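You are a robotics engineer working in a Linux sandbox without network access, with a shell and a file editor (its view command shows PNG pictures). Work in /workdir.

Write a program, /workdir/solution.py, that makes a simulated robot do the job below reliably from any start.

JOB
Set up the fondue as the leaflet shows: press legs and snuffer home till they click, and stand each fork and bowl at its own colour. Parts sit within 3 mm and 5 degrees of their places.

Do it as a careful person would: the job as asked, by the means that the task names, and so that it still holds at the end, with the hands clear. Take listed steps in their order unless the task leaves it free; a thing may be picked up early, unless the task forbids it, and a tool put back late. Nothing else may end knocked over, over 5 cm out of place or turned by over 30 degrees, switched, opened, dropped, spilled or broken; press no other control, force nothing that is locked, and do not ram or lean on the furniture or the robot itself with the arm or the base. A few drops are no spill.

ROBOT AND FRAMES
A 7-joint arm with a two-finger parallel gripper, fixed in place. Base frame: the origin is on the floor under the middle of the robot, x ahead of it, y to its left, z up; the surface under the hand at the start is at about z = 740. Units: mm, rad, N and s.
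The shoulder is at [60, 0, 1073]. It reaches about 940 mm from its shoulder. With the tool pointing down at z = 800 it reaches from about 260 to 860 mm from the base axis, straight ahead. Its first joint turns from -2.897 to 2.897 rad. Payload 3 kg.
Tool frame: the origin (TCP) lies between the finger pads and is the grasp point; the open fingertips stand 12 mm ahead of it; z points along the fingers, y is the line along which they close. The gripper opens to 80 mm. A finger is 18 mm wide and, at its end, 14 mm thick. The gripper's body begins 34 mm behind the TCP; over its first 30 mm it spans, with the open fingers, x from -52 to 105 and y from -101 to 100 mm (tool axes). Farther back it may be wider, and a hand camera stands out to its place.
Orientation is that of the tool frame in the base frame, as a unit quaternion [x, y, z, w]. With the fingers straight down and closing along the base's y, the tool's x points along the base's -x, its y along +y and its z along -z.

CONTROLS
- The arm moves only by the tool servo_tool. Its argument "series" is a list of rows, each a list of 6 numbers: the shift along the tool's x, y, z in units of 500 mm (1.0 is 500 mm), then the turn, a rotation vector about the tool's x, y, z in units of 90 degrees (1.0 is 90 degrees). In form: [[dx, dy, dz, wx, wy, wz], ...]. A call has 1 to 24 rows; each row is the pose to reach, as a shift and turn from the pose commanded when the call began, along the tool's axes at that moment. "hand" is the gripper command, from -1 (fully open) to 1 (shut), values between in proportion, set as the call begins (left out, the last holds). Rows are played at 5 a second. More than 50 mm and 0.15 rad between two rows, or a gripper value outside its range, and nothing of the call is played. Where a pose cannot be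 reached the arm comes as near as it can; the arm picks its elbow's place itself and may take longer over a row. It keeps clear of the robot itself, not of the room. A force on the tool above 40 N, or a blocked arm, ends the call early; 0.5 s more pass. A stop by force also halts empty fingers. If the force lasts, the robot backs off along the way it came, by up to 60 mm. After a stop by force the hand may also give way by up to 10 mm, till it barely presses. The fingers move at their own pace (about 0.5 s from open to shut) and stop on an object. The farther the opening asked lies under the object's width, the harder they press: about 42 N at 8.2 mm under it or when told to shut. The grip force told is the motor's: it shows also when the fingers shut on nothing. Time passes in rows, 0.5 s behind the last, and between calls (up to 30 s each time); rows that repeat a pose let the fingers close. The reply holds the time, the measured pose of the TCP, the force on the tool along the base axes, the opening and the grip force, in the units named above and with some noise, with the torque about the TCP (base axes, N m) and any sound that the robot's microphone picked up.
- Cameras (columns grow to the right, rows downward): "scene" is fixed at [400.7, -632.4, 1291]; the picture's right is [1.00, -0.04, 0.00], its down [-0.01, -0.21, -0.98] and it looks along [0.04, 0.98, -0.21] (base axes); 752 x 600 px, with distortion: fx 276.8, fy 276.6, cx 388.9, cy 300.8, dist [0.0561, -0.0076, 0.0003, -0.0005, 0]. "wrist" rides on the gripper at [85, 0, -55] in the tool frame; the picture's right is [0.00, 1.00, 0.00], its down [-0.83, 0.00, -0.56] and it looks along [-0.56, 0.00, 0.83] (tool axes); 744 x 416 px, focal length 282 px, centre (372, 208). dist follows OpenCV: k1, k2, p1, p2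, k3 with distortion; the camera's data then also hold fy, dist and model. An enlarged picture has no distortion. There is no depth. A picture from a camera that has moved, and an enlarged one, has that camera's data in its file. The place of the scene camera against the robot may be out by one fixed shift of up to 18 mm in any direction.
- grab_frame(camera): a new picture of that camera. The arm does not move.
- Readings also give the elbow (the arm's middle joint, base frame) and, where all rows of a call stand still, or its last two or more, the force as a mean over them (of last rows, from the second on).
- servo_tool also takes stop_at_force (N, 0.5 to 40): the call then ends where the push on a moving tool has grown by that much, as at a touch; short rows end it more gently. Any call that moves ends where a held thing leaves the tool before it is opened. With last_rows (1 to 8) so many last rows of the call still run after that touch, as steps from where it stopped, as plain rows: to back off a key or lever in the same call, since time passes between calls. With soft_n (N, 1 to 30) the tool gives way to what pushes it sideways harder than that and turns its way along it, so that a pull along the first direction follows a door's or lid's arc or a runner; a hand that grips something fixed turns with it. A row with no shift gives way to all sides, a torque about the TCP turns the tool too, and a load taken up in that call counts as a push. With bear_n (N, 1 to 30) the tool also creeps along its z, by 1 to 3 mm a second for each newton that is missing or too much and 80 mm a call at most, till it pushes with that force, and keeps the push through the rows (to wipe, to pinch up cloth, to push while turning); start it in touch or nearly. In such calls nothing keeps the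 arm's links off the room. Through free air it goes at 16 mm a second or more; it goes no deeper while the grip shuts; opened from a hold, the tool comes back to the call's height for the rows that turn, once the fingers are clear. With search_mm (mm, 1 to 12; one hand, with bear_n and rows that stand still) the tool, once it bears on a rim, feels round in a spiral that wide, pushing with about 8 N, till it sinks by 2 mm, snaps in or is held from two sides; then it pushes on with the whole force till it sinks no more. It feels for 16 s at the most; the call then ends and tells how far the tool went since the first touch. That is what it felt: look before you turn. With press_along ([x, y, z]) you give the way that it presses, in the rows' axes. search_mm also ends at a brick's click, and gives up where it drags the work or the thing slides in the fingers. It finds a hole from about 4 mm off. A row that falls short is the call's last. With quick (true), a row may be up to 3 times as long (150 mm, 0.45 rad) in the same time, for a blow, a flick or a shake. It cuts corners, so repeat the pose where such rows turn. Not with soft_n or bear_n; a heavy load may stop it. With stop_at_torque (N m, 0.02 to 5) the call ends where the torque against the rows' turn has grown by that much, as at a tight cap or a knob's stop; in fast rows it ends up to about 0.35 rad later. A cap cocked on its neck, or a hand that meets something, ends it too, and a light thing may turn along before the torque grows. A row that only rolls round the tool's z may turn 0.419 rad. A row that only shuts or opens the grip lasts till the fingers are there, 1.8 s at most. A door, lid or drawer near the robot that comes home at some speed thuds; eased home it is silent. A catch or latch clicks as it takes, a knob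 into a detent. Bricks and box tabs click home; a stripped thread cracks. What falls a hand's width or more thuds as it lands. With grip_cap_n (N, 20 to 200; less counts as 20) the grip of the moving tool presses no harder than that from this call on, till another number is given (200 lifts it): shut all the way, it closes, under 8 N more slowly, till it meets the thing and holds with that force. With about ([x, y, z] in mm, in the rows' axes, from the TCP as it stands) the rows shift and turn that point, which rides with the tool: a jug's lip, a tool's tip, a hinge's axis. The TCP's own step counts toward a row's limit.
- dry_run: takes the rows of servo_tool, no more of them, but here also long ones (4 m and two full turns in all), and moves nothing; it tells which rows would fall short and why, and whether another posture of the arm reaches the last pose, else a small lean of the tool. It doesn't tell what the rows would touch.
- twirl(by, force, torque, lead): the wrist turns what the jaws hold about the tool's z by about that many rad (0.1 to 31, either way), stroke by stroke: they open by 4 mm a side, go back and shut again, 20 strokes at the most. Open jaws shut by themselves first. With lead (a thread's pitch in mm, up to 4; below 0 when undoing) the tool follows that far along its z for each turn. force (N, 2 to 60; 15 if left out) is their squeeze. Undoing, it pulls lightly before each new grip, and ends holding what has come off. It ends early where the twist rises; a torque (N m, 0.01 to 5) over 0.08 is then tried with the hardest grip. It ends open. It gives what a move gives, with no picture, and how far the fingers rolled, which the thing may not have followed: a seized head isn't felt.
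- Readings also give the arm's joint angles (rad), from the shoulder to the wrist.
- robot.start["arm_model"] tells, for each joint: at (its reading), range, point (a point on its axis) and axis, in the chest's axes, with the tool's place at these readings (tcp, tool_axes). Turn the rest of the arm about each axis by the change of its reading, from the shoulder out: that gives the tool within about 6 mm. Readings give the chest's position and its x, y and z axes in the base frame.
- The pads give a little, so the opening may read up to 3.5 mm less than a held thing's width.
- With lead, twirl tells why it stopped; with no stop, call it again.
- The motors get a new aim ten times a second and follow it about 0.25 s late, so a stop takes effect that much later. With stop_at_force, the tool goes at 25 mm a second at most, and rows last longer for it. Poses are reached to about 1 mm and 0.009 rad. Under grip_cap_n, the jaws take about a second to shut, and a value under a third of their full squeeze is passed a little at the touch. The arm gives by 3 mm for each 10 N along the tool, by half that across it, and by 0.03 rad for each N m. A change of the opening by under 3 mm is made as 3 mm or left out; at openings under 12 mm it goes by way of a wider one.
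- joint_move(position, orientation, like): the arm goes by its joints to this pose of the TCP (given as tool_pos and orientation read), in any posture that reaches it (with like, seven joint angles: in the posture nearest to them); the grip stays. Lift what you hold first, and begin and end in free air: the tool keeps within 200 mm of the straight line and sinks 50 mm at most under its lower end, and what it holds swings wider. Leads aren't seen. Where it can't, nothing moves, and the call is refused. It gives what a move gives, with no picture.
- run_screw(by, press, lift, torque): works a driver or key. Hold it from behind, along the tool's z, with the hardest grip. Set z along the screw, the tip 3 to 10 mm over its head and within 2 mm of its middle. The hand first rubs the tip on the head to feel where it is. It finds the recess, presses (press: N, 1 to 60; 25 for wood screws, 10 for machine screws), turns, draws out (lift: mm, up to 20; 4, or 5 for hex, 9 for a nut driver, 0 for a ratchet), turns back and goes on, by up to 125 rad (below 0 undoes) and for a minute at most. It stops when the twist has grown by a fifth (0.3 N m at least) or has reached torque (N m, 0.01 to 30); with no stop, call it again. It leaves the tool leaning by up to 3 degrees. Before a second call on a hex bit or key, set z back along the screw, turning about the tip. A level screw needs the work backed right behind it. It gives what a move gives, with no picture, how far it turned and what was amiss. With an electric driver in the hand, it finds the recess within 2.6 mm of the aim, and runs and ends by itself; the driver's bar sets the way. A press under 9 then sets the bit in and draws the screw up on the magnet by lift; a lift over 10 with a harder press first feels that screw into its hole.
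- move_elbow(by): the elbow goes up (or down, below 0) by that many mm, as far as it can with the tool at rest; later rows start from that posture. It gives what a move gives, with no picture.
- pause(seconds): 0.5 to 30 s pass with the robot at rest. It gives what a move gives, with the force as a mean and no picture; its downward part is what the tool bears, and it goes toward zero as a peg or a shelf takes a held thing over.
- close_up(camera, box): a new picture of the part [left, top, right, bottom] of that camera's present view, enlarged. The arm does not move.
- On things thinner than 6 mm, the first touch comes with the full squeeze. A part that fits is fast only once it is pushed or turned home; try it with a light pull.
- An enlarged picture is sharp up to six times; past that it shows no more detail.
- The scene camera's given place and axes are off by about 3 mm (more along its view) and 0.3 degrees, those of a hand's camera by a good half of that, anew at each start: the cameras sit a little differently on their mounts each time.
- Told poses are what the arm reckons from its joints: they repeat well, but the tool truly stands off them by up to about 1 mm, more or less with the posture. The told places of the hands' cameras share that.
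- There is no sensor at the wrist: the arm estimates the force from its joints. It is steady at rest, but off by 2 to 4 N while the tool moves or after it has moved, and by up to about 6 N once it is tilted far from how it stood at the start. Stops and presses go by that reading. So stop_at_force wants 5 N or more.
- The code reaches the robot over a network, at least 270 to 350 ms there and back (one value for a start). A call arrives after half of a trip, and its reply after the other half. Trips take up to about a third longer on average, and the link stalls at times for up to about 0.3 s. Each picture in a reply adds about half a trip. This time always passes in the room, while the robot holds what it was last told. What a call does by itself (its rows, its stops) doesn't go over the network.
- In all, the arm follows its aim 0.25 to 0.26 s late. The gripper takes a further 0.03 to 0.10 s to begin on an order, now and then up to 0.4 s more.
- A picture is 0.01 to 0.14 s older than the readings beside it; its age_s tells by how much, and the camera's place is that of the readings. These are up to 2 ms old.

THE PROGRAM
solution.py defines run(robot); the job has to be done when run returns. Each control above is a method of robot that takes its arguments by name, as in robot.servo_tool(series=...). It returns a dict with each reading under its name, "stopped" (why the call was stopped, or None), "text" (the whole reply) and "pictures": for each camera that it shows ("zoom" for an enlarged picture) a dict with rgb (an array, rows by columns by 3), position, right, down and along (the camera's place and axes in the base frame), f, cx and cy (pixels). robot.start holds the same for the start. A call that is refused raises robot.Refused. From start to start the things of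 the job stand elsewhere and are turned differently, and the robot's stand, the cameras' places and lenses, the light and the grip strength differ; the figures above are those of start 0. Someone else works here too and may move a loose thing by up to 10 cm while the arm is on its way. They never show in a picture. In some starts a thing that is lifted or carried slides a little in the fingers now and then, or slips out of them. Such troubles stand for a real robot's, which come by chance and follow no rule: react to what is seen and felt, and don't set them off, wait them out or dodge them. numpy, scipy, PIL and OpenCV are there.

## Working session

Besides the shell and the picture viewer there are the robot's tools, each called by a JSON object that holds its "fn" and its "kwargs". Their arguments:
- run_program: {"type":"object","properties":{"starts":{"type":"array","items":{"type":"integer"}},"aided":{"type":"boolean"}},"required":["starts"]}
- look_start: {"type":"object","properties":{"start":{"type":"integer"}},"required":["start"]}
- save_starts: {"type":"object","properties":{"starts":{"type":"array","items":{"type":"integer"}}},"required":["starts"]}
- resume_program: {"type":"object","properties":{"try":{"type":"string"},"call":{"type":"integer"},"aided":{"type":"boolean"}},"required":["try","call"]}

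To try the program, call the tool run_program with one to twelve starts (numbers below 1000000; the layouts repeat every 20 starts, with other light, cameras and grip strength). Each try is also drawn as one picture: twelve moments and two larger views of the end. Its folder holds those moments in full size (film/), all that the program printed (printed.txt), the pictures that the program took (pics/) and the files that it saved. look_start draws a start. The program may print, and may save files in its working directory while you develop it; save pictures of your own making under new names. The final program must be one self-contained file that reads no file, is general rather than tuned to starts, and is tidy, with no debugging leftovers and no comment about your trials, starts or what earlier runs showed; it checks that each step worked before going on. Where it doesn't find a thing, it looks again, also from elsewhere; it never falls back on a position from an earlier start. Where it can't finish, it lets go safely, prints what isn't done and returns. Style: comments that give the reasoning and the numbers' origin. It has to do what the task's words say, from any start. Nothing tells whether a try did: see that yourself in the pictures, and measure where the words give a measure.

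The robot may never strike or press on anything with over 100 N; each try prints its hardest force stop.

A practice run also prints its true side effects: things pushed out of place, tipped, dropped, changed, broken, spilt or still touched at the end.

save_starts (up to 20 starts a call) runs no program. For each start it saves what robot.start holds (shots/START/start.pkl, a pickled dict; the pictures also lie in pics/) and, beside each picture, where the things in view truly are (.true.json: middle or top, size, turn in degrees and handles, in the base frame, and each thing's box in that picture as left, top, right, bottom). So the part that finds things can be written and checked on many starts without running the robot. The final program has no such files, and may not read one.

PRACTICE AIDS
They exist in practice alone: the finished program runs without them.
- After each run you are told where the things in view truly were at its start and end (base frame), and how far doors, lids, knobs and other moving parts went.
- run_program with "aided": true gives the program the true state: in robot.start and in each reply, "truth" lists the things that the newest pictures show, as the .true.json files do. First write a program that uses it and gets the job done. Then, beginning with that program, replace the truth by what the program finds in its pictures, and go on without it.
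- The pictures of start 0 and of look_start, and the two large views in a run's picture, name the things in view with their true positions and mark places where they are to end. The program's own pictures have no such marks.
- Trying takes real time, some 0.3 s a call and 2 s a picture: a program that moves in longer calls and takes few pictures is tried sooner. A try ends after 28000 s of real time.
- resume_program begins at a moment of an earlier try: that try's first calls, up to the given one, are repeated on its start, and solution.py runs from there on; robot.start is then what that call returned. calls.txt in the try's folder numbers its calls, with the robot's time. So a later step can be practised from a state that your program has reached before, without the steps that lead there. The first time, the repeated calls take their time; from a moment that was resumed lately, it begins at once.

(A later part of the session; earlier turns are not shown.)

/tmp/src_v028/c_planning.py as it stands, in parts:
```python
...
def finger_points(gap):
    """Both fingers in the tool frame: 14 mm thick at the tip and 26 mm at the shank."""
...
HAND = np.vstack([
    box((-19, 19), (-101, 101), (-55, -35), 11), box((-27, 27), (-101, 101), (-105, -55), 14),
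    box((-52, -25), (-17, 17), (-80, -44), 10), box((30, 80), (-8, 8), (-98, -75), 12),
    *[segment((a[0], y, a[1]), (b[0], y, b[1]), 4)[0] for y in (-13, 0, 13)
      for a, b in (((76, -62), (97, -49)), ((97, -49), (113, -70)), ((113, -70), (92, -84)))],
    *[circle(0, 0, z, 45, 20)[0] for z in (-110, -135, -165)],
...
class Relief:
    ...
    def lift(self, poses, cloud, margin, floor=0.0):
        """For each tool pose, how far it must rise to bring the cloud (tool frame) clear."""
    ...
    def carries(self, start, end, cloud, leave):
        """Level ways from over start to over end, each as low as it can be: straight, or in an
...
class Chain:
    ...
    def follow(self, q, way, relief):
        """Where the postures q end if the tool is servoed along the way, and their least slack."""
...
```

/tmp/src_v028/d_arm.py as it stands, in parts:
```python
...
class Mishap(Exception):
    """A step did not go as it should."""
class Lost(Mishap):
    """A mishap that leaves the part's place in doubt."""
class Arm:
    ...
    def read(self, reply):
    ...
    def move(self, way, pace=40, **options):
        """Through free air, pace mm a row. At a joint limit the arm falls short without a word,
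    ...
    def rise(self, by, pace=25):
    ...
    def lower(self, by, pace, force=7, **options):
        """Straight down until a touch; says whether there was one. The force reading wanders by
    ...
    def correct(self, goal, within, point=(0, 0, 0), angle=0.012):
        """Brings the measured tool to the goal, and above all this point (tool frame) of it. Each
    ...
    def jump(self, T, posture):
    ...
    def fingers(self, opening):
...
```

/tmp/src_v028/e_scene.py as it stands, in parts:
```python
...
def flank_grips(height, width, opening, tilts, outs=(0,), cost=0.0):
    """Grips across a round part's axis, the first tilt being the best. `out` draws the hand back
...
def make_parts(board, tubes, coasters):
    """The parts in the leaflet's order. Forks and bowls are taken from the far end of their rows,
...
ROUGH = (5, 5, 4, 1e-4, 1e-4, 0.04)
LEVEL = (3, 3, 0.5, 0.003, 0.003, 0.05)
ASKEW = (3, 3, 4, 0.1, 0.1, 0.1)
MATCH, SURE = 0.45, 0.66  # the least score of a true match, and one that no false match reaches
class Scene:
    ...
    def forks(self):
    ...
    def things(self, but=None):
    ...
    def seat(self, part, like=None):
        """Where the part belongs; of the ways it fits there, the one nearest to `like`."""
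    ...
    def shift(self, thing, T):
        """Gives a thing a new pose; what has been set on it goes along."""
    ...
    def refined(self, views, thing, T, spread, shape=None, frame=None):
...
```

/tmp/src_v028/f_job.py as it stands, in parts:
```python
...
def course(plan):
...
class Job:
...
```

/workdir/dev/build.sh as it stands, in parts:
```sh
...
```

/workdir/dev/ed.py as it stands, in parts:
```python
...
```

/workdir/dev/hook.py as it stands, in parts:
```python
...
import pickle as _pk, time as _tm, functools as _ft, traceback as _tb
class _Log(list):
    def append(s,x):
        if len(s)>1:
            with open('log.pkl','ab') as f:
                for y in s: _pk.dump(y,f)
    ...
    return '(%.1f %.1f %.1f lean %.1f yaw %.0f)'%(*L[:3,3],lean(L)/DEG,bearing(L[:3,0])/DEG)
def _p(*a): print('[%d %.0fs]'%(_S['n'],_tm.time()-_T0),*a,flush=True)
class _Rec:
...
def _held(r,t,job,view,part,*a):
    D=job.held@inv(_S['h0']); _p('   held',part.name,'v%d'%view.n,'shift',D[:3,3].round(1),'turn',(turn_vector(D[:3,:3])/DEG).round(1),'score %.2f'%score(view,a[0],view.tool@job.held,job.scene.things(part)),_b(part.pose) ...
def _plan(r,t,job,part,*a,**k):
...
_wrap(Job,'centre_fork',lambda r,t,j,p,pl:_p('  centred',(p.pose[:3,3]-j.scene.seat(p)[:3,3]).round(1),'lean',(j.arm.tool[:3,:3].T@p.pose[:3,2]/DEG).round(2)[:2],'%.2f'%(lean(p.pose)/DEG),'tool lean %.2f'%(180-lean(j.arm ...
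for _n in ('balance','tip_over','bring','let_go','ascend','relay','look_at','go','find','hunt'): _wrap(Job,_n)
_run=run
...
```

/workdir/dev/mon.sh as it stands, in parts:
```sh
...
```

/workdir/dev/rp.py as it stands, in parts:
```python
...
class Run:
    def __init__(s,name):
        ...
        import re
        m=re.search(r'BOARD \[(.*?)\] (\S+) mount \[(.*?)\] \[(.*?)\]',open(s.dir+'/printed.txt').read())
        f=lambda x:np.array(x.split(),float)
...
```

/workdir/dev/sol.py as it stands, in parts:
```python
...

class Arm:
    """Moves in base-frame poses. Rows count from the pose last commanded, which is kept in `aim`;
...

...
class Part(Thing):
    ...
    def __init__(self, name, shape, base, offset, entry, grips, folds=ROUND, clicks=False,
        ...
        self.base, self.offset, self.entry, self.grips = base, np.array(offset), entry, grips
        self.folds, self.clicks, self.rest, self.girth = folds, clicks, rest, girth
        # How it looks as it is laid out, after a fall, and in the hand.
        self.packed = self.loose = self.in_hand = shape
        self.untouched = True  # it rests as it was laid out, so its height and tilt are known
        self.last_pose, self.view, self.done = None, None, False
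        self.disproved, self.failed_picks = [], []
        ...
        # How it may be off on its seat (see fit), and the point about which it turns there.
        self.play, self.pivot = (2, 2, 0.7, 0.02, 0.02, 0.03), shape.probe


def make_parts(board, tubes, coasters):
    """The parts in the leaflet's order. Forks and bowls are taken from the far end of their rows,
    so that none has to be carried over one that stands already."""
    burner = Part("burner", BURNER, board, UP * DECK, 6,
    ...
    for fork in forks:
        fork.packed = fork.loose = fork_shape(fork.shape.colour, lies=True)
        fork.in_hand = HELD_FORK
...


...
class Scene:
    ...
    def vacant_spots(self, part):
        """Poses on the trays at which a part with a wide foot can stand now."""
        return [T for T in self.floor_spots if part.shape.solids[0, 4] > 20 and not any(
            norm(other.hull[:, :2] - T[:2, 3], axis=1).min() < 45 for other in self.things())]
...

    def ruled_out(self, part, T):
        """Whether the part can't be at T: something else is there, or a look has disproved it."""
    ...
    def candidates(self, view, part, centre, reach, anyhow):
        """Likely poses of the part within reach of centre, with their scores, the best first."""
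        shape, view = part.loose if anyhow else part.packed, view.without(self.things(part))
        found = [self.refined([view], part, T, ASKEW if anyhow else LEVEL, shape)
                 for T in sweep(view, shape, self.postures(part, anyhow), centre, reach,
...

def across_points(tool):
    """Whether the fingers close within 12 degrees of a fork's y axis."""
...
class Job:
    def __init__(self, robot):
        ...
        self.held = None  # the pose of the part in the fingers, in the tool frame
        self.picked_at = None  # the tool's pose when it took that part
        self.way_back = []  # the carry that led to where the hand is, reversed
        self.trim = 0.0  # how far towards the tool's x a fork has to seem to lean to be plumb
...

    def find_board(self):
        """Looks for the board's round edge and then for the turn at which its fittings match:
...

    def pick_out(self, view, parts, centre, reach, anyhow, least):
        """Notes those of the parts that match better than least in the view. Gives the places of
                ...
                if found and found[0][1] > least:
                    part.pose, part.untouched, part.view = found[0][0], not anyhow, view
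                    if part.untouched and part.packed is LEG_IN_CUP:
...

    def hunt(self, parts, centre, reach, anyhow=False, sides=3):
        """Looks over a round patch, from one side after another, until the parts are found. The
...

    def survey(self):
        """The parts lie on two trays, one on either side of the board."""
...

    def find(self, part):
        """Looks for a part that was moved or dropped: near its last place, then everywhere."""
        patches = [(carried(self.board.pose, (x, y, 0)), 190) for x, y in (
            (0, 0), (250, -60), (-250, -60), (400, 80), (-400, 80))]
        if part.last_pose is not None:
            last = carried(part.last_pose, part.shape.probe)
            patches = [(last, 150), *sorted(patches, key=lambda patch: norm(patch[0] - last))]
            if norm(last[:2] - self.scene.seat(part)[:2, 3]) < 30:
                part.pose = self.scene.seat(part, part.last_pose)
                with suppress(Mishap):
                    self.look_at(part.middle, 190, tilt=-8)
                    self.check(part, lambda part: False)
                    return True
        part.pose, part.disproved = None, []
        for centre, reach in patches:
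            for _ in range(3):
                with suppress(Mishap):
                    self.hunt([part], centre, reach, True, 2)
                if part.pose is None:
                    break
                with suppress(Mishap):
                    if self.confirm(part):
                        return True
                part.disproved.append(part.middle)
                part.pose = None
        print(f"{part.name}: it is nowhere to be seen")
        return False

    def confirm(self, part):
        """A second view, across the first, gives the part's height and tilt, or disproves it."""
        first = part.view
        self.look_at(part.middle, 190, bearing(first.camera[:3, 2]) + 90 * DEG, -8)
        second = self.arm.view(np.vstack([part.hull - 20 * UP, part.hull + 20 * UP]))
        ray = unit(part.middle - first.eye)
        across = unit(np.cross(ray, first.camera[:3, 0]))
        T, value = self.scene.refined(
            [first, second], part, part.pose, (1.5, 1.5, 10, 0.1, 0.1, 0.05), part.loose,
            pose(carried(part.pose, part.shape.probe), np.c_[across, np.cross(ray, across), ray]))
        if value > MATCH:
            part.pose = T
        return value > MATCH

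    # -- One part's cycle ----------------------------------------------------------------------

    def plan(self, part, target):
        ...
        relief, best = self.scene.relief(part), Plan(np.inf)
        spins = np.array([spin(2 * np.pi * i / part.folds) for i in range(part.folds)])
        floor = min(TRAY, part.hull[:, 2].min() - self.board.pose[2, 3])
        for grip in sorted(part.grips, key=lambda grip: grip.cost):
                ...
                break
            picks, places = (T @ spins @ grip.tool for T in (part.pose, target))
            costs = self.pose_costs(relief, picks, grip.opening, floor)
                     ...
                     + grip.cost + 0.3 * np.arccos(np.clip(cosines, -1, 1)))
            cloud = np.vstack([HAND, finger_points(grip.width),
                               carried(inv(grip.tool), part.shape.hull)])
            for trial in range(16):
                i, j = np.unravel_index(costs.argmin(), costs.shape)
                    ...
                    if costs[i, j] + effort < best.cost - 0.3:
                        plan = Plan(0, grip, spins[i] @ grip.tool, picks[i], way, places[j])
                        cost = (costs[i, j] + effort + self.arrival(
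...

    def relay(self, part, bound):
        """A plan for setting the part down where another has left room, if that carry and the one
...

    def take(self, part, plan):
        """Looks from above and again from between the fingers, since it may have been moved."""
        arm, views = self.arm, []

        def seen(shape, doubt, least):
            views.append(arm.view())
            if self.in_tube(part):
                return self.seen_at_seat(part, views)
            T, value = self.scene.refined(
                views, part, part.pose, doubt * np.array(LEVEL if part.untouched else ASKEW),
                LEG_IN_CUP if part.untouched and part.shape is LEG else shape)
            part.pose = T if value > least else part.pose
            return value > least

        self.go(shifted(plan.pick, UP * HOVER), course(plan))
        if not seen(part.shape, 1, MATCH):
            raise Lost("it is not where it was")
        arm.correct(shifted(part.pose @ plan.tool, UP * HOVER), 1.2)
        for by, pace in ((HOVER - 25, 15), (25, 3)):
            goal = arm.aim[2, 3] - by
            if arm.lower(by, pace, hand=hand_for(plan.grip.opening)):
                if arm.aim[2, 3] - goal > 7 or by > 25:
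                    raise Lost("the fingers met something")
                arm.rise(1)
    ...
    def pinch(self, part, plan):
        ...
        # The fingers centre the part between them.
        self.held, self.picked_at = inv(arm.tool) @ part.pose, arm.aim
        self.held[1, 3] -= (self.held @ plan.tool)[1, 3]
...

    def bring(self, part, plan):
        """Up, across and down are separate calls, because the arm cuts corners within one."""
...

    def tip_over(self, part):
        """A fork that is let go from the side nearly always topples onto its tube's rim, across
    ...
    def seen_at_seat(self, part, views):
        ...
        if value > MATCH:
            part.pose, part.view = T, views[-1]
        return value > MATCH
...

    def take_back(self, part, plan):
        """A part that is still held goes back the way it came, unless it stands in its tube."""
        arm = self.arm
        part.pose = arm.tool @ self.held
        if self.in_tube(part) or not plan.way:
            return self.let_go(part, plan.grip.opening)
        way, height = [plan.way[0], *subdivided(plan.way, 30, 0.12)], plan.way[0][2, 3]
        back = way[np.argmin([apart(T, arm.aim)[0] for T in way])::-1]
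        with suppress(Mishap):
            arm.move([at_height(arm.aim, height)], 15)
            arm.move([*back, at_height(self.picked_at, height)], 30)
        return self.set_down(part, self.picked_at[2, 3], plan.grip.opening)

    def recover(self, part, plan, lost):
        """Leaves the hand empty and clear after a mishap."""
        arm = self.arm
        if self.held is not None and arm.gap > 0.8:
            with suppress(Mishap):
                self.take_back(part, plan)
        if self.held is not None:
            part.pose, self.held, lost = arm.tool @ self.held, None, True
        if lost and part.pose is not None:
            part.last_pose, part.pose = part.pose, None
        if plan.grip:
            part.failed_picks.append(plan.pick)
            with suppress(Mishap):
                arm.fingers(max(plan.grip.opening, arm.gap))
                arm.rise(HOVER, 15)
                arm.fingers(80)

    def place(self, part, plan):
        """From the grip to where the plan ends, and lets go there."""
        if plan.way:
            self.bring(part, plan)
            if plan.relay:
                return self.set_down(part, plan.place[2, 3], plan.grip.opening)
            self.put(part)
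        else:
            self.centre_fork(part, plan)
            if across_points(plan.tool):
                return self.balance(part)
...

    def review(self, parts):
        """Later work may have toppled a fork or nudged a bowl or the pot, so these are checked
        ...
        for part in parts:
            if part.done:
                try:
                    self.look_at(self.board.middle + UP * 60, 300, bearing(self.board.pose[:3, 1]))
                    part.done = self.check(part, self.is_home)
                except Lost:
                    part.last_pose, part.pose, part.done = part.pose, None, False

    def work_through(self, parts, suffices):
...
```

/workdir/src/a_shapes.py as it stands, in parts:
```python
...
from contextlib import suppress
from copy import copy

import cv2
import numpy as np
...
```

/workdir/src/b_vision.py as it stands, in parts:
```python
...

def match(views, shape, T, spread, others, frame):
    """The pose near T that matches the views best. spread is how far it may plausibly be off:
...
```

```bash
cd /workdir; dev/x <<'E'
from ed import *
# ---- vision: slides
sub(B,'''def match(views, shape, T, spread, others, frame):''','''def slides(view, shape, T, others):
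    """The three best guesses at a held part that was at T, but may have slid along the pads, by up
    to their length and half as much again, and pitched between them."""
    shifts = np.array([(x, 0, z) for x in np.arange(-21, 22, 1.5) for z in np.arange(-6, 31, 1.5)])
    moves, found = stacked(shifts @ view.tool[:3, :3].T), []
    for pitch in np.arange(-16, 17, 2) * DEG:
        pitched = view.tool @ pose(axes=turn((0, pitch, 0))) @ inv(view.tool) @ T
        values = scores(view, shape, pitched, moves, 1, others) - 0.003 * norm(shifts, axis=1)
        found.append((values.max() - 0.2 * abs(pitch), moves[values.argmax()] @ pitched))
    return [T for _, T in sorted(found, key=lambda f: -f[0])[:3]]


def match(views, shape, T, spread, others, frame):''')
# ---- scene
sub(E,'''        self.packed = self.loose = self.in_hand = shape
''','''        self.packed, self.loose, self.in_hand = shape.sought(), shape.sought(), shape
''')
sub(E,"self.last_pose, self.view, self.done = None, None, False","self.last_pose, self.done = None, False")
sub(E,"fork_shape(fork.shape.colour, lies=True)","fork_shape(fork.shape.colour, lies=True).sought()")
sub(E,'''        self.folds, self.clicks, self.rest, self.girth = folds, clicks, rest, girth
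''','''        self.folds, self.clicks, self.rest, self.girth = folds, clicks, rest, girth
        self.spins = np.array([spin(2 * np.pi * i / folds) for i in range(folds)])
''')
sub(E,'''        shape, view = part.loose if anyhow else part.packed, view.without(self.things(part))
''','''        shape = part.loose if anyhow else part.packed
        view = view.without(t for t in self.things(part) if anyhow or t.shape is not CUP)
''')
sub(E,'''        return [T for T in self.floor_spots if part.shape.solids[0, 4] > 20 and not any(''','''        return [T for T in self.floor_spots if part.stands_free and not any(''')
sub(E,'''        self.spins = np.array(''','''        self.stands_free = shape.solids[0, 4] > 20  # it has a wide foot
        self.spins = np.array(''')
sub(E,'''        """Poses on the trays at which a part with a wide foot can stand now."""''','''        """Poses on the trays at which the part can stand now."""''')
sub(E,'''    def ruled_out(self, part, T):''','''    def gone(self, view, place):
        """Those of the waiting parts round this place that the view should show, but doesn't."""
        for part in self.parts:
            if (part.stands_free and not part.done and part.pose is not None
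                    and norm((part.middle - place)[:2]) < 200):
                others = self.things(part)
                shown = view.shows(carried(part.pose, part.shape.outline(part.pose, view, others)[0]))
                if shown.sum() > 0.7 * len(part.shape.outline(part.pose, view)[0]) and scores(
                        view, part.shape, part.pose, stacked(grid(4, 1)), 1, others).max() < MATCH / 2:
                    yield part

    def ruled_out(self, part, T):''')
# ---- job
sub(F,'''        self.picked_at = None  # the tool's pose when it took that part
''','''        self.taken_from = None  # that part's pose when it was taken
''')
between(F,'''    def find_board(self):''','''    def pick_out(self''','''    def board_in(self, view):
        """The board's pose, or None: first its round edge, then the turn at which the rest fits."""
        ahead = view.eye + view.camera[:3, 2] * (TABLE - view.eye[2]) / view.camera[2, 2]
        best = (None, 1.2 * MATCH)
        for T in sweep(view, BOARD_EDGE, [pose(UP * TABLE)], ahead, 400, 4, 3):
            T = max((T @ spin(a * DEG) for a in range(0, 360, 3)),
                    key=lambda T: scores(view, BOARD, T, stacked(grid(8, 2.7)), 2.7).max())
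            best = max(best, self.scene.refined([view], self.board, T, ROUGH), key=lambda f: f[1])
        return best[0]

    def find_board(self):
        """Looks from where the arm stands, then from high up in a fan of directions."""
        for degrees in (None, 25, 0, 50, -25, 75, -50):
            if degrees is not None:
                a = degrees * DEG
                T = tool_pose(self.chain.shoulder * (1, 1, 0) + 450 * heading(a) + UP * HIGH,
                              a, -12 * DEG)
                with suppress(self.arm.robot.Refused):
                    self.arm.jump(T, (a, -0.2, 0, 2.1, 0, 0.9, 0))
            self.board.pose = self.board_in(self.arm.view())
            if self.board.pose is not None:
                return
        raise Mishap("the board is nowhere to be seen")

    def look_at_board(self, side=0):
        self.look_at(self.board.middle + UP * 60, 300, bearing(self.board.pose[:3, 1]) + side)

    def find_board_again(self):
        for side in (0, 1, -1):
            self.look_at_board(side)
            view = self.arm.view()
            if self.see_base(view, self.board) > MATCH:
                return
            if (T := self.board_in(view)) is not None:
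                self.scene.shift(self.board, T)

    def study_board(self):
        """Views from four sides give the camera's mount, the board's pose and its colours. They
        are taken anew if the board is moved between them."""
        ahead = bearing(self.board.pose[:3, 1])
        for _ in range(3):
            views = []
            for side, tilt in ((0, -32), (75, -8), (0, 8), (-75, -8)):
                self.look_at(self.board.middle, 250, ahead + side * DEG, tilt)
                views.append(self.arm.view())
            self.board.pose, value = self.scene.refined(views, self.board, self.board.pose, ROUGH)
            if min(value, self.see_base(views[0], self.board)) > 0.7 * MATCH:
                break
            self.find_board_again()
        self.board.pose, self.arm.mount = calibrated(views, self.board.pose, self.arm.told_mount)
        tubes = places_by_colour(views, self.board.pose, TUBES, np.vstack(
            [circle(0, 0, 75, 7.2, 8)[0], np.outer((50, 56, 62), UP)]), FORK_COLOURS)
        coasters = places_by_colour(views, self.board.pose, COASTERS,
                                    circle(0, 0, 25, 31.2, 24)[0], BOWL_COLOURS)
        self.scene.parts = make_parts(self.board, tubes, coasters)

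''')
sub(F,"part.pose, part.untouched, part.view = found[0][0], not anyhow, view","part.pose, part.untouched = found[0][0], not anyhow")
between(F,'''    def hunt(self''','''    def survey(self''','''    def hunt(self, parts, centre, reach, anyhow=False):
        """Looks over a round patch, from one side after another, until the parts are found; gives
        the last view. The surroundings of doubtful matches are enlarged and searched again."""
        centre, facing = np.r_[centre[:2], self.board.pose[2, 3] + CLUTTER], None
        for _ in range(2 if anyhow else 3):
            self.look_at(centre, 1.5 * reach, facing)
            facing, enlarged = bearing(-self.arm.tool[:3, 0]) + 120 * DEG, []
            view = self.arm.view()
            for hull in self.pick_out(view, parts, centre, reach, anyhow, SURE):
                middle = hull.mean(0)
                if (len(enlarged) < 3 and any(part.pose is None for part in parts)
                        and all(norm(middle - other) > 45 for other in enlarged)):
                    enlarged.append(middle)
                    view = self.arm.view(np.vstack([hull, circle(*middle, 70, 8)[0]]))
                    self.pick_out(view, parts, middle, 90, anyhow, 1.1 * MATCH)
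            if all(part.pose is not None for part in parts):
                break
        return view

''')
between(F,'''    def find(self''','''    # -- One part''','''    def find(self, part):
        """Looks for a part that was moved or dropped: near its last place, then everywhere; in
        each patch first resting as it was laid out, then in any way."""
        patches = [(carried(self.board.pose, (x, y, 0)), 190) for x, y in (
            (250, -60), (-250, -60), (400, 80), (-400, 80), (0, 0))]
        if part.last_pose is not None:
            last = carried(part.last_pose, part.shape.probe)
            patches = [(last, 135), *sorted(patches, key=lambda patch: norm(patch[0] - last))]
            if norm(last[:2] - self.scene.seat(part)[:2, 3]) < 30:
                part.pose = self.scene.seat(part, part.last_pose)
                with suppress(Mishap):
                    self.look_at(part.middle, 190, tilt=-8)
                    self.check(part, lambda part: False)
                    part.last_pose = None
                    return True
        part.pose, part.disproved = None, []
        for (centre, reach), anyhow in product(patches, (False, True)):
            for _ in range(3):
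                with suppress(Mishap):
                    view = self.hunt([part], centre, reach, anyhow)
                    if part.pose is not None and self.confirm(part, view):
                        part.last_pose = None
                        return True
                if part.pose is None:
                    break
                part.disproved.append(part.middle)
                part.pose = None
        print(f"{part.name}: it is nowhere to be seen")
        return False

    def confirm(self, part, first):
        """A second view, across the first, gives the part's height and tilt, or disproves it."""
        self.look_at(part.middle, 190, bearing(first.camera[:3, 2]) + 90 * DEG, -8)
        views = [first, self.arm.view(np.vstack([part.hull - 20 * UP, part.hull + 20 * UP]))]
        ray = unit(part.middle - first.eye)
        across = unit(np.cross(ray, first.camera[:3, 0]))
        T, value = self.scene.refined(
            views, part, part.pose, (1.5, 1.5, 10, 0.1, 0.1, 0.05), part.loose,
            pose(carried(part.pose, part.shape.probe), np.c_[across, np.cross(ray, across), ray]))
        if part.untouched:
            level = self.scene.refined(views, part, part.pose, LEVEL, part.loose)
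            part.untouched = level[1] > value - 0.05
            T, value = level if part.untouched else (T, value)
        if value > MATCH:
            part.pose = T
        return value > MATCH

''')
sub(A,"from copy import copy\n","from copy import copy\nfrom itertools import product\n")
sub(F,'''        spins = np.array([spin(2 * np.pi * i / part.folds) for i in range(part.folds)])
''','')
sub(F,"(T @ spins @ grip.tool for","(T @ part.spins @ grip.tool for")
sub(F,"Plan(0, grip, spins[i] @ grip.tool,","Plan(0, grip, part.spins[i] @ grip.tool,")
sub(F,'''            cloud = np.vstack([HAND, finger_points(grip.width),
                               carried(inv(grip.tool), part.shape.hull)])
''','''            cloud = load(part, grip.tool, grip.width)
''')
sub(F,'''def across_points(tool):''','''def load(part, tool, gap):
    """The hand and the part in it, as points in the tool frame."""
    return np.vstack([HAND, finger_points(gap), carried(inv(tool), part.shape.hull)])


def across_points(tool):''')
sub(F,'''    def relay(self, part, bound):''','''    def replan(self, part, plan):
        """The carry from here on, and its end, for a part that has slid in the fingers."""
        arm, relief, tool = self.arm, self.scene.relief(part), inv(self.held)
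        places = plan.place @ inv(plan.tool) @ part.spins @ tool
        costs = (self.pose_costs(relief, places, plan.grip.width + 8)
                 + [3 * apart(T, plan.place)[1] for T in places])
        for place in places[np.argsort(costs)[:min(np.isfinite(costs).sum(), 10)]]:
            for _, way in relief.carries(arm.aim, place, load(part, tool, arm.gap),
                                         leave(part, plan.grip)):
                if self.chain.follow(arm.joints[None], [arm.aim, *way, place], relief)[1][0] >= 0:
                    return plan._replace(tool=tool, way=way, place=place)
        raise Mishap("it has slid too far in the fingers")

    def relay(self, part, bound):''')
between(F,'''    def take(self, part, plan):''','''        arm.correct(shifted(part.pose @ plan.tool, UP * HOVER), 1.2)''','''    def take(self, part, plan):
        """Looks from above and again from between the fingers, since it may have been moved. So
        may a neighbour, into the hand's way."""
        arm, views = self.arm, []

        def seen(shape, doubt, least, enlarged=False):
            views.append(arm.view(part.hull if enlarged else None))
            if self.in_tube(part):
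                return self.seen_at_seat(part, views)
            T, value = self.scene.refined(
                views, part, part.pose, doubt * np.array(LEVEL if part.untouched else ASKEW),
                LEG_IN_CUP if part.untouched and part.shape is LEG else shape)
            part.pose = T if value > least else part.pose
            return value > least or not enlarged and seen(shape, doubt, 0.9 * least, True)

        self.go(shifted(plan.pick, UP * HOVER), course(plan))
        if not seen(part.shape, 1, MATCH):
            raise Lost("it is not where it was")
        for other in () if part.failed_picks else self.scene.gone(views[0], plan.pick[:3, 3]):
            other.lose()
            self.find(other)
            raise Mishap(f"the {other.name} beside it has been moved")
''')
sub(E,'''        self.play, self.pivot = (2, 2, 0.7, 0.02, 0.02, 0.03), shape.probe
''','''        self.play, self.pivot = (2, 2, 0.7, 0.02, 0.02, 0.03), shape.probe

    def lose(self):
        if self.pose is not None:
            self.last_pose, self.pose, self.done = self.pose, None, False
''')
sub(F,"self.held, self.picked_at = inv(arm.tool) @ part.pose, arm.aim","self.held, self.taken_from = inv(arm.tool) @ part.pose, part.pose")
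between(F,'''    def bring(self, part, plan):''','''    def tip_over(self''','''    def lift(self, part, plan):
        """Rises to the carry's height, and gives the plan that suits the part as it then hangs."""
        arm, before = self.arm, carried(self.held, part.shape.hull)
        arm.move([at_height(arm.aim, plan.way[0][2, 3])], 15)
        self.see_slid(part)
        if norm(carried(self.held, part.shape.hull) - before, axis=1).max() > 6:
            plan = self.replan(part, plan)
            arm.move(plan.way[:1], 15)
        return plan

    def bring(self, part, plan):
        """Up, across and down are separate calls, because the arm cuts corners within one."""
        arm = self.arm
        arm.move(plan.way[1:], 30)
        above = arm.aim[2, 3] - plan.place[2, 3] - part.entry - 12
        if above > 4 and arm.lower(above, 10):
            arm.rise(8)

    def see_held(self, view, part, guesses=()):
        """Measures how the part sits in the fingers, and gives the score. Their pads fix it across
        the gap; along them it may have slid and pitched, but that has to match clearly better to
        be believed."""
        others, frame, shape = self.scene.things(part), view.tool, part.in_hand
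        close, wide = (1, 0.4, 1, 0.01, 0.015, 0.01), (3, 0.5, 4, 0.03, 0.06, 0.04)
        found = [match([view], shape, frame @ self.held, close, others, frame),
                 *(match([view], shape, T, wide, others, frame)
                   for T in (frame @ self.held, *guesses))]
        values = np.array([score(view, shape, T, others) for T in found])
        best = (values - [0.08 + 0.004 * apart(T, found[0])[0] if i else 0
                          for i, T in enumerate(found)]).argmax()
        if values[best] > 0.8 * MATCH:
            self.held = inv(frame) @ found[best]
        part.pose = frame @ self.held
        return values[best]

    def see_slid(self, part):
        """As see_held, but in a whole picture, which shows the part however far it has slid."""
        view = self.arm.view()
        return self.see_held(view, part, slides(view, part.in_hand, view.tool @ self.held,
                                                self.scene.things(part)))

    def see_base(self, view, base):
        """Measures a thing that carries others anew, since even the board slides under a few
        newtons, and gives the score."""
        T, value = self.scene.refined([view], base, base.pose, (1.5, 1.5, 0.4, 1e-4, 1e-4, 0.004))
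        if value > 0.7 * MATCH:
            self.scene.shift(base, T)
        return value

    def align(self, part, height):
        """Brings the part over its seat. Part and seat are measured in the same picture, so most
        of the arm's and the camera's errors cancel."""
        arm, scene = self.arm, self.scene
        for _ in range(4):
            part.pose = arm.tool @ self.held
            around = carried(scene.seat(part), circle(0, 0, part.entry, 25, 8)[0])
            view = arm.view(np.vstack([part.hull, around]))
            if self.see_held(view, part) < MATCH and self.see_slid(part) < 0.9 * MATCH:
                raise Mishap("it can't be made out in the fingers")
            if self.see_base(view, part.base) < MATCH / 2:
                raise SeatLost("its seat is not where it was")
            goal = shifted(scene.seat(part, part.pose), UP * height)
            distance, angle = apart(part.pose, at_height(goal, part.pose[2, 3]))
            arm.correct(goal @ inv(self.held), 0.55, self.held[:3, 3])
            if distance < 3 and angle < 2 * DEG:
                return

    def put(self, part):
        """Feels the part down into its seat and presses it home if it is one that clicks."""
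        arm = self.arm

        def above():
            return (arm.tool @ self.held)[2, 3] - self.scene.seat(part)[2, 3]

        for _ in range(3):
            self.align(part, part.entry + 10)
            clicks = arm.clicks
            # The arm gives 2 mm before it feels 7 N, so the aim lies under the seat.
            touched = arm.lower(above() + 6, 2)
            if part.clicks and above() < part.entry - 1.5:
                for force in (20, 33):
                    if arm.clicks == clicks:
                        arm.lower(above() + 18, 2, force)
            if arm.clicks > clicks if part.clicks else touched and above() < 3:
                return
            arm.rise(part.entry + 10 - above(), 10)
        raise Mishap("it does not go into its seat")

''')
sub(D,'''class Arm:''','''class SeatLost(Mishap):
    """A mishap that leaves the board's place in doubt."""


class Arm:''')
sub(F,"part.pose, part.view = T, views[-1]","part.pose = T")
between(F,'''    def take_back(self''','''    def review(self''','''    def take_back(self, part, plan):
        """A part that is still held goes back the way it came, unless it stands in its tube."""
        arm = self.arm
        part.pose = arm.tool @ self.held
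        if self.in_tube(part) or not plan.way:
            return self.let_go(part, plan.grip.opening)
        way, start = [plan.way[0], *subdivided(plan.way, 30, 0.12)], self.taken_from @ inv(self.held)
        back = way[np.argmin([apart(T, arm.aim)[0] for T in way])::-1]
        height = max(arm.aim[2, 3], way[0][2, 3] + start[2, 3] - plan.pick[2, 3])
        with suppress(Mishap):
            arm.move([at_height(arm.aim, height)], 15)
            arm.move([at_height(T, height) for T in (*back, start)], 30)
        return self.set_down(part, start[2, 3], plan.grip.opening)

    def recover(self, part, plan, mishap):
        """Leaves the hand empty and clear after a mishap."""
        arm = self.arm
        if self.held is not None and arm.gap > 0.8:
            with suppress(Mishap):
                self.take_back(part, plan)
        if self.held is not None:
            part.pose, self.held = arm.tool @ self.held, None
            part.lose()
        if isinstance(mishap, Lost):
            part.lose()
        if plan.grip:
            part.failed_picks.append(plan.pick)
            with suppress(Mishap):
                arm.fingers(max(plan.grip.opening, arm.gap))
                arm.rise(HOVER, 15)
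                arm.fingers(80)
        if isinstance(mishap, SeatLost):
            with suppress(Mishap):
                self.find_board_again()

    def place(self, part, plan):
        """From the grip to where the plan ends, and lets go there."""
        if plan.way:
            self.bring(part, plan)
            if plan.relay:
                return self.set_down(part, plan.place[2, 3], plan.grip.opening)
            self.put(part)
        else:
            self.centre_fork(part, plan)
            if across_points(plan.tool):
                return self.balance(part)
        if part in self.scene.forks:
            self.tip_over(part)
        return self.let_go(part, plan.grip.width + 8)

    def install(self, part, suffices):
        """Goes through the cycle until the part's pose suffices. One that clicks has to have
        been pressed home, however well it seems to sit."""
        for _ in range(10 if self.in_tube(part) else 6):
            plan = Plan(np.inf)
            try:
                if part.pose is None and not self.find(part):
                    return False
                if suffices(part) and not part.clicks:
                    return True
                plan = (self.righting_plan(part) if self.in_tube(part)
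                        else self.plan(part, self.scene.seat(part)))
                if plan.cost > AWKWARD:
                    plan = self.relay(part, plan.cost - 3) or plan
                if not plan.grip:
                    print(f"{part.name}: no grip takes it to its seat")
                    part.lose()  # it gets a new look in the next round
                    return False
                self.take(part, plan)
                if plan.way:
                    plan = self.lift(part, plan)
                self.place(part, plan)
                self.withdraw(part, plan)
                if not plan.relay and self.check(part, suffices):
                    return True
            except (Mishap, self.arm.robot.Refused) as mishap:
                print(f"{part.name}: {mishap}")
                self.recover(part, plan, mishap)
        return False

''')
sub(F,'''                    self.look_at(self.board.middle + UP * 60, 300, bearing(self.board.pose[:3, 1]))
                    part.done = self.check(part, self.is_home)
                except Lost:
                    part.last_pose, part.pose, part.done = part.pose, None, False
''','''                    self.look_at_board()
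                    part.done = self.check(part, self.is_home)
                except Mishap:
                    part.lose()
''')
sub(F,'''            if part.done:
                try:''','''            if part.done:
                try:''')
# ---- hook
sub(H,"def _p(*a): print('[%d %.0fs]'%(_S['n'],_tm.time()-_T0),*a,flush=True)","""_print=print
def print(*a,**k):
    with open('trace.txt','a') as f: _print(*a,file=f)
def _p(*a): print('[%d %.0fs]'%(_S['n'],_tm.time()-_T0),*a)""")
sub(H,"'score %.2f'%score(view,a[0],view.tool@job.held,job.scene.things(part)),_b(part.pose))","'score %.2f'%r,_b(part.pose),'WHOLE' if a else '')")
sub(H,"_draw(view,part.shape,view.tool@job.held,col=(0,255,0))","_draw(view,part.shape,view.tool@job.held,col=(0,255,0)); _S['log'].append2(('held',view.n,part.name,_S['h0'],job.held))")
sub(H,"class _Log(list):\n","class _Log(list):\n    def append2(s,x):\n        with open('extra.pkl','ab') as f: _pk.dump(x,f)\n")
sub(H,"for _n in ('balance',","_wrap(Job,'replan',lambda r,t,j,p,pl:_p('REPLAN',p.name,_b(r.place),_b(r.way[-1]),'n',len(r.way)))\nfor _n in ('lift','balance',")
E
sed -i "s/printed.txt/trace.txt/" dev/sum.py dev/rs.py dev/rp.py; grep -l printed.txt dev/*.py; for d in runs/*/; do [ -f $d/printed.txt ] && [ ! -f $d/trace.txt ] && cp $d/printed.txt $d/trace.txt; done; cat dev/resume.py; dev/build.sh dev
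```

```text
dev/t_falls.py
dev/t_tube.py
"""resume.py RUN DONE [script.py]: builds a dev solution that goes on from a resumed moment of RUN with DONE parts in place"""
from rp import *
import base64,os
r=Run(int(sys.argv[1])); os.system('/workdir/dev/build.sh dev')
st=dict(r.log[0][2]); st['pictures']={k:dict(v,rgb=None) for k,v in st['pictures'].items()}
with open('/workdir/solution.py','a') as f:
    f.write('\nRESUME=%r\n'%dict(start=base64.b64encode(pickle.dumps(st)),B=r.B.tolist(),mount=r.mount.tolist(),done=int(sys.argv[2])))
    if len(sys.argv)>3: f.write(open(sys.argv[3]).read())
2086 solution.py
```

```bash
cd /workdir; dev/x <<'E'
from ed import *
between(E,'    def gone(self','    def ruled_out(','''    def gone(self, view, place):
        """A waiting part near this place that the view should show but doesn't, or None."""
        for part in self.parts:
            if (part.stands_free and not part.done and part.pose is not None
                    and norm((part.middle - place)[:2]) < 200):
                shape, T, others = part.shape, part.pose, self.things(part)
                shown = view.shows(carried(T, shape.outline(T, view, others)[0]))
                if (shown.sum() > 0.7 * len(shape.outline(T, view)[0]) and
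                        scores(view, shape, T, stacked(grid(4, 1)), 1, others).max() < MATCH / 2):
                    return part
        return None

''')
sub(F,'''        for other in () if part.failed_picks else self.scene.gone(views[0], plan.pick[:3, 3]):
''','''        if not part.failed_picks and (other := self.scene.gone(views[0], plan.pick[:3, 3])):
''')
E
sed -i 's/r=Run(int(sys.argv\[1\]))/r=Run("\/workdir\/runs\/"+sys.argv[1])/' dev/resume.py; dev/build.sh dev; cat > dev/t_survey.py <<'E'
from rp import *
import re,sys
for d in sorted(glob.glob('/workdir/runs/%s*'%sys.argv[1])):
    r=Run(d); txt=open(d+'/trace.txt').read(); n=int(re.search(r'cand red bowl v(\d+)',txt)[1]); v=r.view(n); t=time.time(); out=[]
    for p in r.P[8:][::-1]:
        f=r.scene.candidates(v,p,carried(r.B,(-310,-20,30)),220,False)
        if f and f[0][1]>SURE: p.pose=f[0][0]
        out.append('%s %s'%(p.name[:3],'%.2f'%f[0][1]+('(%d,%d)'%tuple(carried(r.iB,f[0][0][:3,3])[:2]) if 'bowl' in p.name else '') if f else None))
    print(d[-7:],*out,'%.0fs'%(time.time()-t))
E
cd dev; python3 t_survey.py 028; cd ..; dev/x <<'E'
from rp import *
import re
# gone(): on the hover views with parts at their surveyed poses
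for s in (26,12,31):
    r=Run('/workdir/runs/028_start%d'%s); P={p.name:p for p in r.P}; out=[]
    for l in open(r.dir+'/trace.txt'):
        m=re.search(r'cand (.*?) v\d+ \S+ \((\S+) (\S+) (\S+) lean \S+ yaw (\S+)\) (\S+)',l)
        if m and P[m[1]].stands_free and float(m[6])>0.5 and P[m[1]].pose is None: P[m[1]].pose=r.B@spin(float(m[5])*DEG,[float(x) for x in m.groups()[1:4]])
        if 'PLAN ' in l: first=True
        m=re.search(r'see (.*?) v(\d+)',l)
        if m and m[1] in P and 'first' in dir() and first:
            first=False; v=r.view(int(m[2])); g=r.scene.gone(v,v.tool[:3,3]); out.append(m[1]+':'+str(g and g.name))
        m=re.search(r'SITS (.*) True',l)
        if m: P[m[1]].done=True; P[m[1]].pose=r.scene.seat(P[m[1]])
    print(s,[o for o in out if 'None' not in o],len(out))
r=Run('/workdir/runs/028_start12'); v=r.view(223); T=v.tool@inv(flank_grips(174,12,17.5,(-70,),(2,))[0].tool)
t=time.time(); g=slides(v,HELD_FORK,T,()); print(time.time()-t)
for G in g:
    G=match([v],HELD_FORK,G,(3,.5,4,.03,.06,.04),(),v.tool); print(carried(inv(v.tool)@G,UP*105),lean(G)/DEG,score(v,HELD_FORK,G))
E
```

```text
2087 solution.py
start12 red 0.62(-208,-118) yel 0.72(-208,-21) gre 0.84(-210,80) red 0.76 blu 0.65 gre 0.60 yel 0.69 pur 0.66 whi 0.72 10s
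start13 red 0.83(-209,-129) yel 0.86(-210,-32) gre 0.79(-215,69) red 0.75 blu 0.69 gre 0.67 yel 0.75 pur 0.63 whi 0.70 6s
start20 red 0.87(-203,-119) yel 0.77(-206,-21) gre 0.85(-206,80) red 0.74 blu 0.61 gre 0.68 yel 0.64 pur 0.60 whi 0.60 6s
start24 red 0.88(-214,-131) yel 0.68(-215,-32) gre 0.80(-218,67) red 0.75 blu 0.60 gre 0.66 yel 0.72 pur 0.63 whi 0.73 6s
start26 red 0.86(-218,-123) yel 0.65(-219,-23) gre 0.79(-220,75) red 0.78 blu 0.66 gre 0.71 yel 0.72 pur 0.61 whi 0.70 6s
start29 red 0.87(-214,-139) yel 0.84(-208,-39) gre 0.83(-210,60) red 0.77 blu 0.64 gre 0.67 yel 0.72 pur 0.63 whi 0.71 6s
start30 red 0.84(-207,-123) yel 0.65(-216,-23) gre 0.82(-217,74) red 0.81 blu 0.69 gre 0.70 yel 0.75 pur 0.68 whi 0.67 6s
start31 red 0.83(-207,-135) yel 0.74(-205,-36) gre 0.81(-206,64) red 0.75 blu 0.73 gre 0.66 yel 0.74 pur 0.63 whi 0.74 6s
start34 red 0.90(-221,-109) yel 0.84(-222,-9) gre 0.82(-223,89) red 0.69 blu 0.68 gre 0.65 yel 0.72 pur 0.63 whi 0.64 6s
start36 red 0.90(-217,-119) yel 0.65(-220,-18) gre 0.83(-225,80) red 0.78 blu 0.72 gre 0.67 yel 0.74 pur 0.61 whi 0.67 6s
26 ['white fork:red bowl', 'purple fork:red bowl', 'red bowl:red bowl', 'red bowl:red bowl'] 20
12 [] 29
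31 [] 20
0.11307883262634277
[-49.51   3.49  34.69] 3.8298390574010126 0.5199596
[-66.26   2.93  52.85] 13.147050101393987 0.39896786
[-46.89  -0.98  41.48] 4.219552473321006 0.23723379
```

```bash
cd /workdir; cat > /tmp/s1.py <<'E'
RESUME['survey']=0
def SCRIPT(j):
    p=j.scene.forks[0]; g=p.grips[0]; a=j.arm; B=j.board.pose
    pick=at_height(a.tool,B[2,3]+25.4); j.held=inv(g.tool); j.taken_from=p.pose=pick@j.held; p.untouched=False
    places=j.scene.seat(p)@p.spins@g.tool
    k=np.argmin([abs(wrapped(bearing((inv(B)@T)[:3,0])+158*DEG)) for T in places])
    plan=Plan(0,g,g.tool,pick,[a.aim],places[k])
    try:
        plan=j.lift(p,plan); j.place(p,plan); j.withdraw(p,plan); j.check(p,j.in_tube)
    except Mishap as m: j.recover(p,plan,m)
E
cd dev; python3 resume.py 028_start12 8 /tmp/s1.py; sed -n 219,222p ../runs/028_start12/calls.txt
```

```text
2087 solution.py
219 404.1 s servo_tool
220 408.9 s servo_tool
221 413.0 s servo_tool
222 416.1 s servo_tool
```

{"fn": "resume_program", "kwargs": {"try": "028_start12", "call": 220, "aided": true}}

```text
start 12: the program ran to its end; ended at 440 s after 15 calls; force stops 0; side effects: none; picture: runs/029_start12/film.png
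truly, at the start (base frame, mm): fondue board middle [431.0, 431.0, 777.0], turned -45.0 degrees; fondue burner middle [615.0, 56.0, 761.0], turned -45.0 degrees; pot ring middle [540.0, 182.0, 756.0], turned -45.0 degrees; fondue pot middle [663.0, 295.0, 781.0], turned -45.0 degrees; fondue fork middle [117.0, 719.0, 764.0], turned -45.0 degrees; fondue fork middle [139.0, 697.0, 764.0], turned -45.0 degrees; fondue fork middle [161.0, 675.0, 764.0], turned -45.0 degrees; fondue fork middle [183.0, 653.0, 764.0], turned -45.0 degrees; fondue fork middle [205.0, 631.0, 764.0], turned -45.0 degrees; fondue fork middle [227.0, 610.0, 764.0], turned -45.0 degrees; sauce bowl middle [200.0, 496.0, 762.0], turned -45.0 degrees; sauce bowl middle [270.0, 567.0, 762.0], turned -45.0 degrees; sauce bowl middle [340.0, 638.0, 762.0], turned -45.0 degrees; burner snuffer middle [679.0, 120.0, 757.0], turned -45.0 degrees; stove leg middle [723.0, 196.0, 786.0], turned -45.0 degrees; stove leg middle [755.0, 165.0, 786.0], turned -45.0 degrees
truly, at the end (base frame, mm): fondue board middle [431.0, 431.0, 777.0], turned -45.0 degrees; fondue burner middle [430.0, 431.0, 777.0], turned -56.0 degrees; pot ring middle [431.0, 431.0, 842.0], turned -45.0 degrees; fondue pot middle [431.0, 431.0, 878.0], turned -45.0 degrees; fondue fork middle [117.0, 719.0, 764.0], turned -45.0 degrees; fondue fork middle [139.0, 697.0, 764.0], turned -45.0 degrees; fondue fork middle [161.0, 675.0, 764.0], turned -45.0 degrees; fondue fork middle [183.0, 653.0, 764.0], turned -45.0 degrees; fondue fork middle [205.0, 631.0, 764.0], turned -45.0 degrees; fondue fork middle [547.0, 403.0, 865.0], turned -102.0 degrees; sauce bowl middle [200.0, 496.0, 762.0], turned -45.0 degrees; sauce bowl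 middle [270.0, 567.0, 762.0], turned -45.0 degrees; sauce bowl middle [340.0, 638.0, 762.0], turned -45.0 degrees; burner snuffer middle [430.0, 431.0, 800.0], turned -46.0 degrees; stove leg middle [493.0, 431.0, 803.0], turned -43.0 degrees; stove leg middle [369.0, 431.0, 803.0], turned -41.0 degrees
```

```bash
cd /workdir; cut -c1-200 runs/029_start12/trace.txt; ls runs/029_start12/ov*; dev/x <<'E'
import cv2,numpy as np,glob
f=sorted(glob.glob('/workdir/runs/029_start12/ov*.jpg'))[:4]
a=[cv2.imread(x) for x in f]; a+= [a[0]*0]*(4-len(a))
cv2.imwrite('/tmp/a.png',np.vstack([np.hstack(a[i:i+2]) for i in range(0,4,2)]))
E
```

```text
[0 343s] BOARD [430.9 431.6 739.6] -45.06 mount [-0.27  1.06  5.53] [-0.0025  0.0004  0.0002]
[1 346s]    held white fork v1 shift [ 2.5  0.2 12.1] turn [ 0.2  8.3 -0.1] score 0.68 (-272.3 85.3 275.2 lean 81.5 yaw 90) WHOLE
[1 346s] REPLAN white fork (109.5 72.7 197.6 lean 118.3 yaw -158) (109.5 72.7 344.3 lean 118.3 yaw -158) n 2
[5 358s]    held white fork v5 shift [ 0.8 -0.  -0.7] turn [-0.1  0.3  0. ] score 0.59 (95.1 68.3 87.9 lean 0.4 yaw 23) 
[5 358s]    see board v5 (-0.5 -0.2 1.1 lean 0.0 yaw -0) score 0.90 moved [-0.5  0.2  1.1]
[8 362s]   aligned off [ 0.4  0.4 64.8] lean 0.5
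[10 372s]     servo_tool STOP stopped in row 12: the force on the tool changed by as much as was asked; t [] z 937.4 gap 10.3
[10 372s]   put off [ 0.1  0.4 -0.1]
[15 381s]    see board v15 (0.2 0.2 0.1 lean 0.0 yaw -0) score 0.85 moved [0.3 0.  0.1]
[15 382s]    see white fork v15 (95.5 69.4 20.1 lean 4.9 yaw 22) score 0.72 moved [0.4 2.  0.1]
[15 382s]   at seat True off [ 0.1 -7.  -0.3] lean 4.9 tip [0.4 2.  0.1] top in tool [-28.2  -9.7  25.7] tcp-tip -7.9
[15 382s]   SITS white fork True off [ 0.1 -7.  -0.3]
[15 382s] END cpu 3 mem 197
runs/029_start12/ov001.jpg
runs/029_start12/ov005.jpg
runs/029_start12/ov015.jpg
```

View /tmp/a.png

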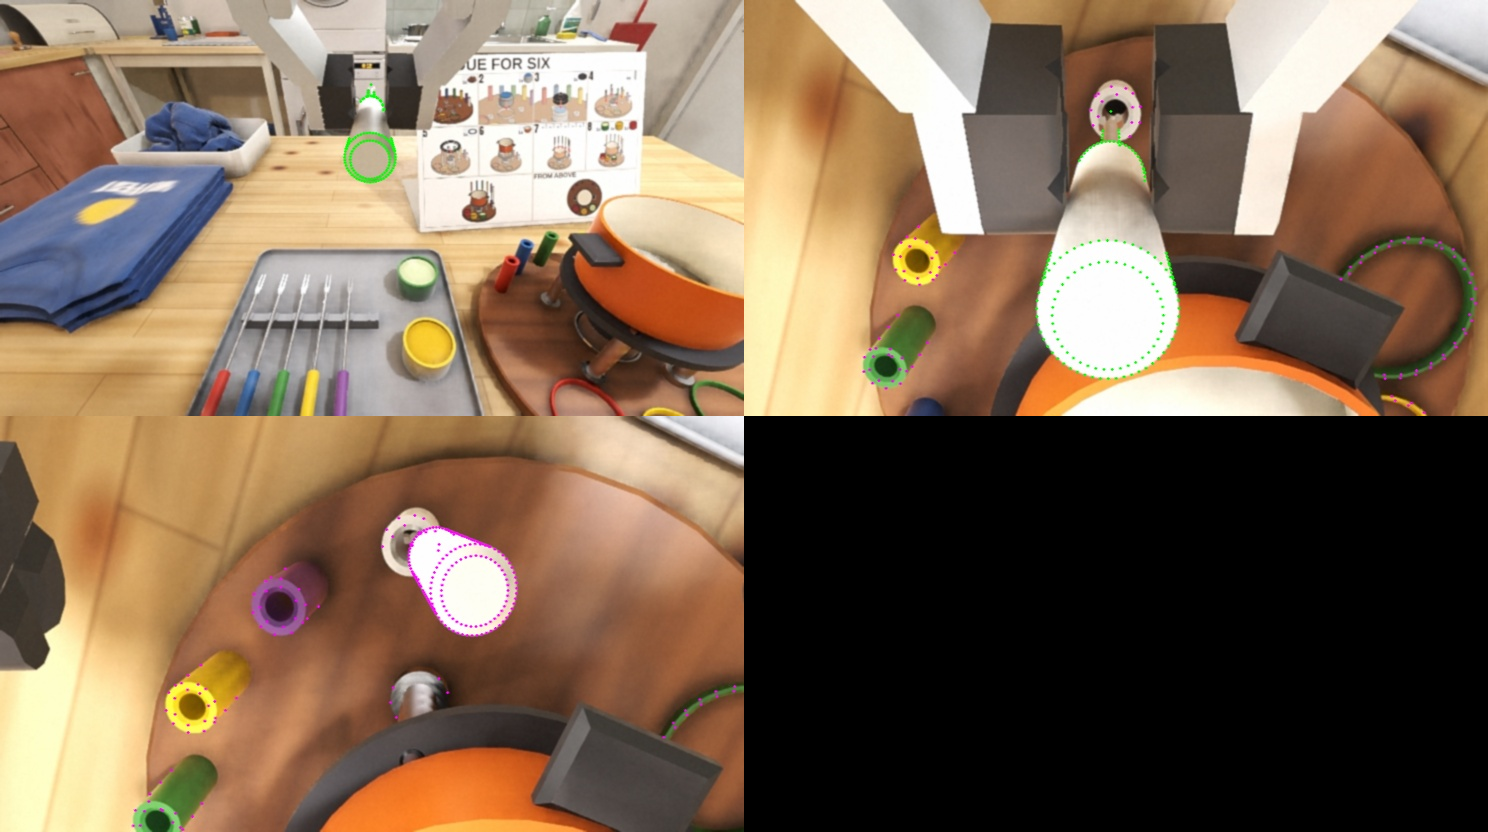

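```bash
cd /workdir; dev/build.sh dev; df -h /workdir | tail -1; du -sh runs; cat dev/mon.sh; (nohup bash dev/mon.sh >/dev/null 2>&1 &) ; sleep 1; ps aux | grep mon.sh | head -3
```

```text
2087 solution.py
/dev/vda        252G  6.6G   75G   9% /
5.1G	runs
#!/bin/bash
agent     8829  0.0  0.1   5392  4240 ?        S    05:27   0:00 bash dev/mon.sh
agent     8839  0.0  0.0   3452   516 ?        R    05:27   0:00 grep mon.sh
```

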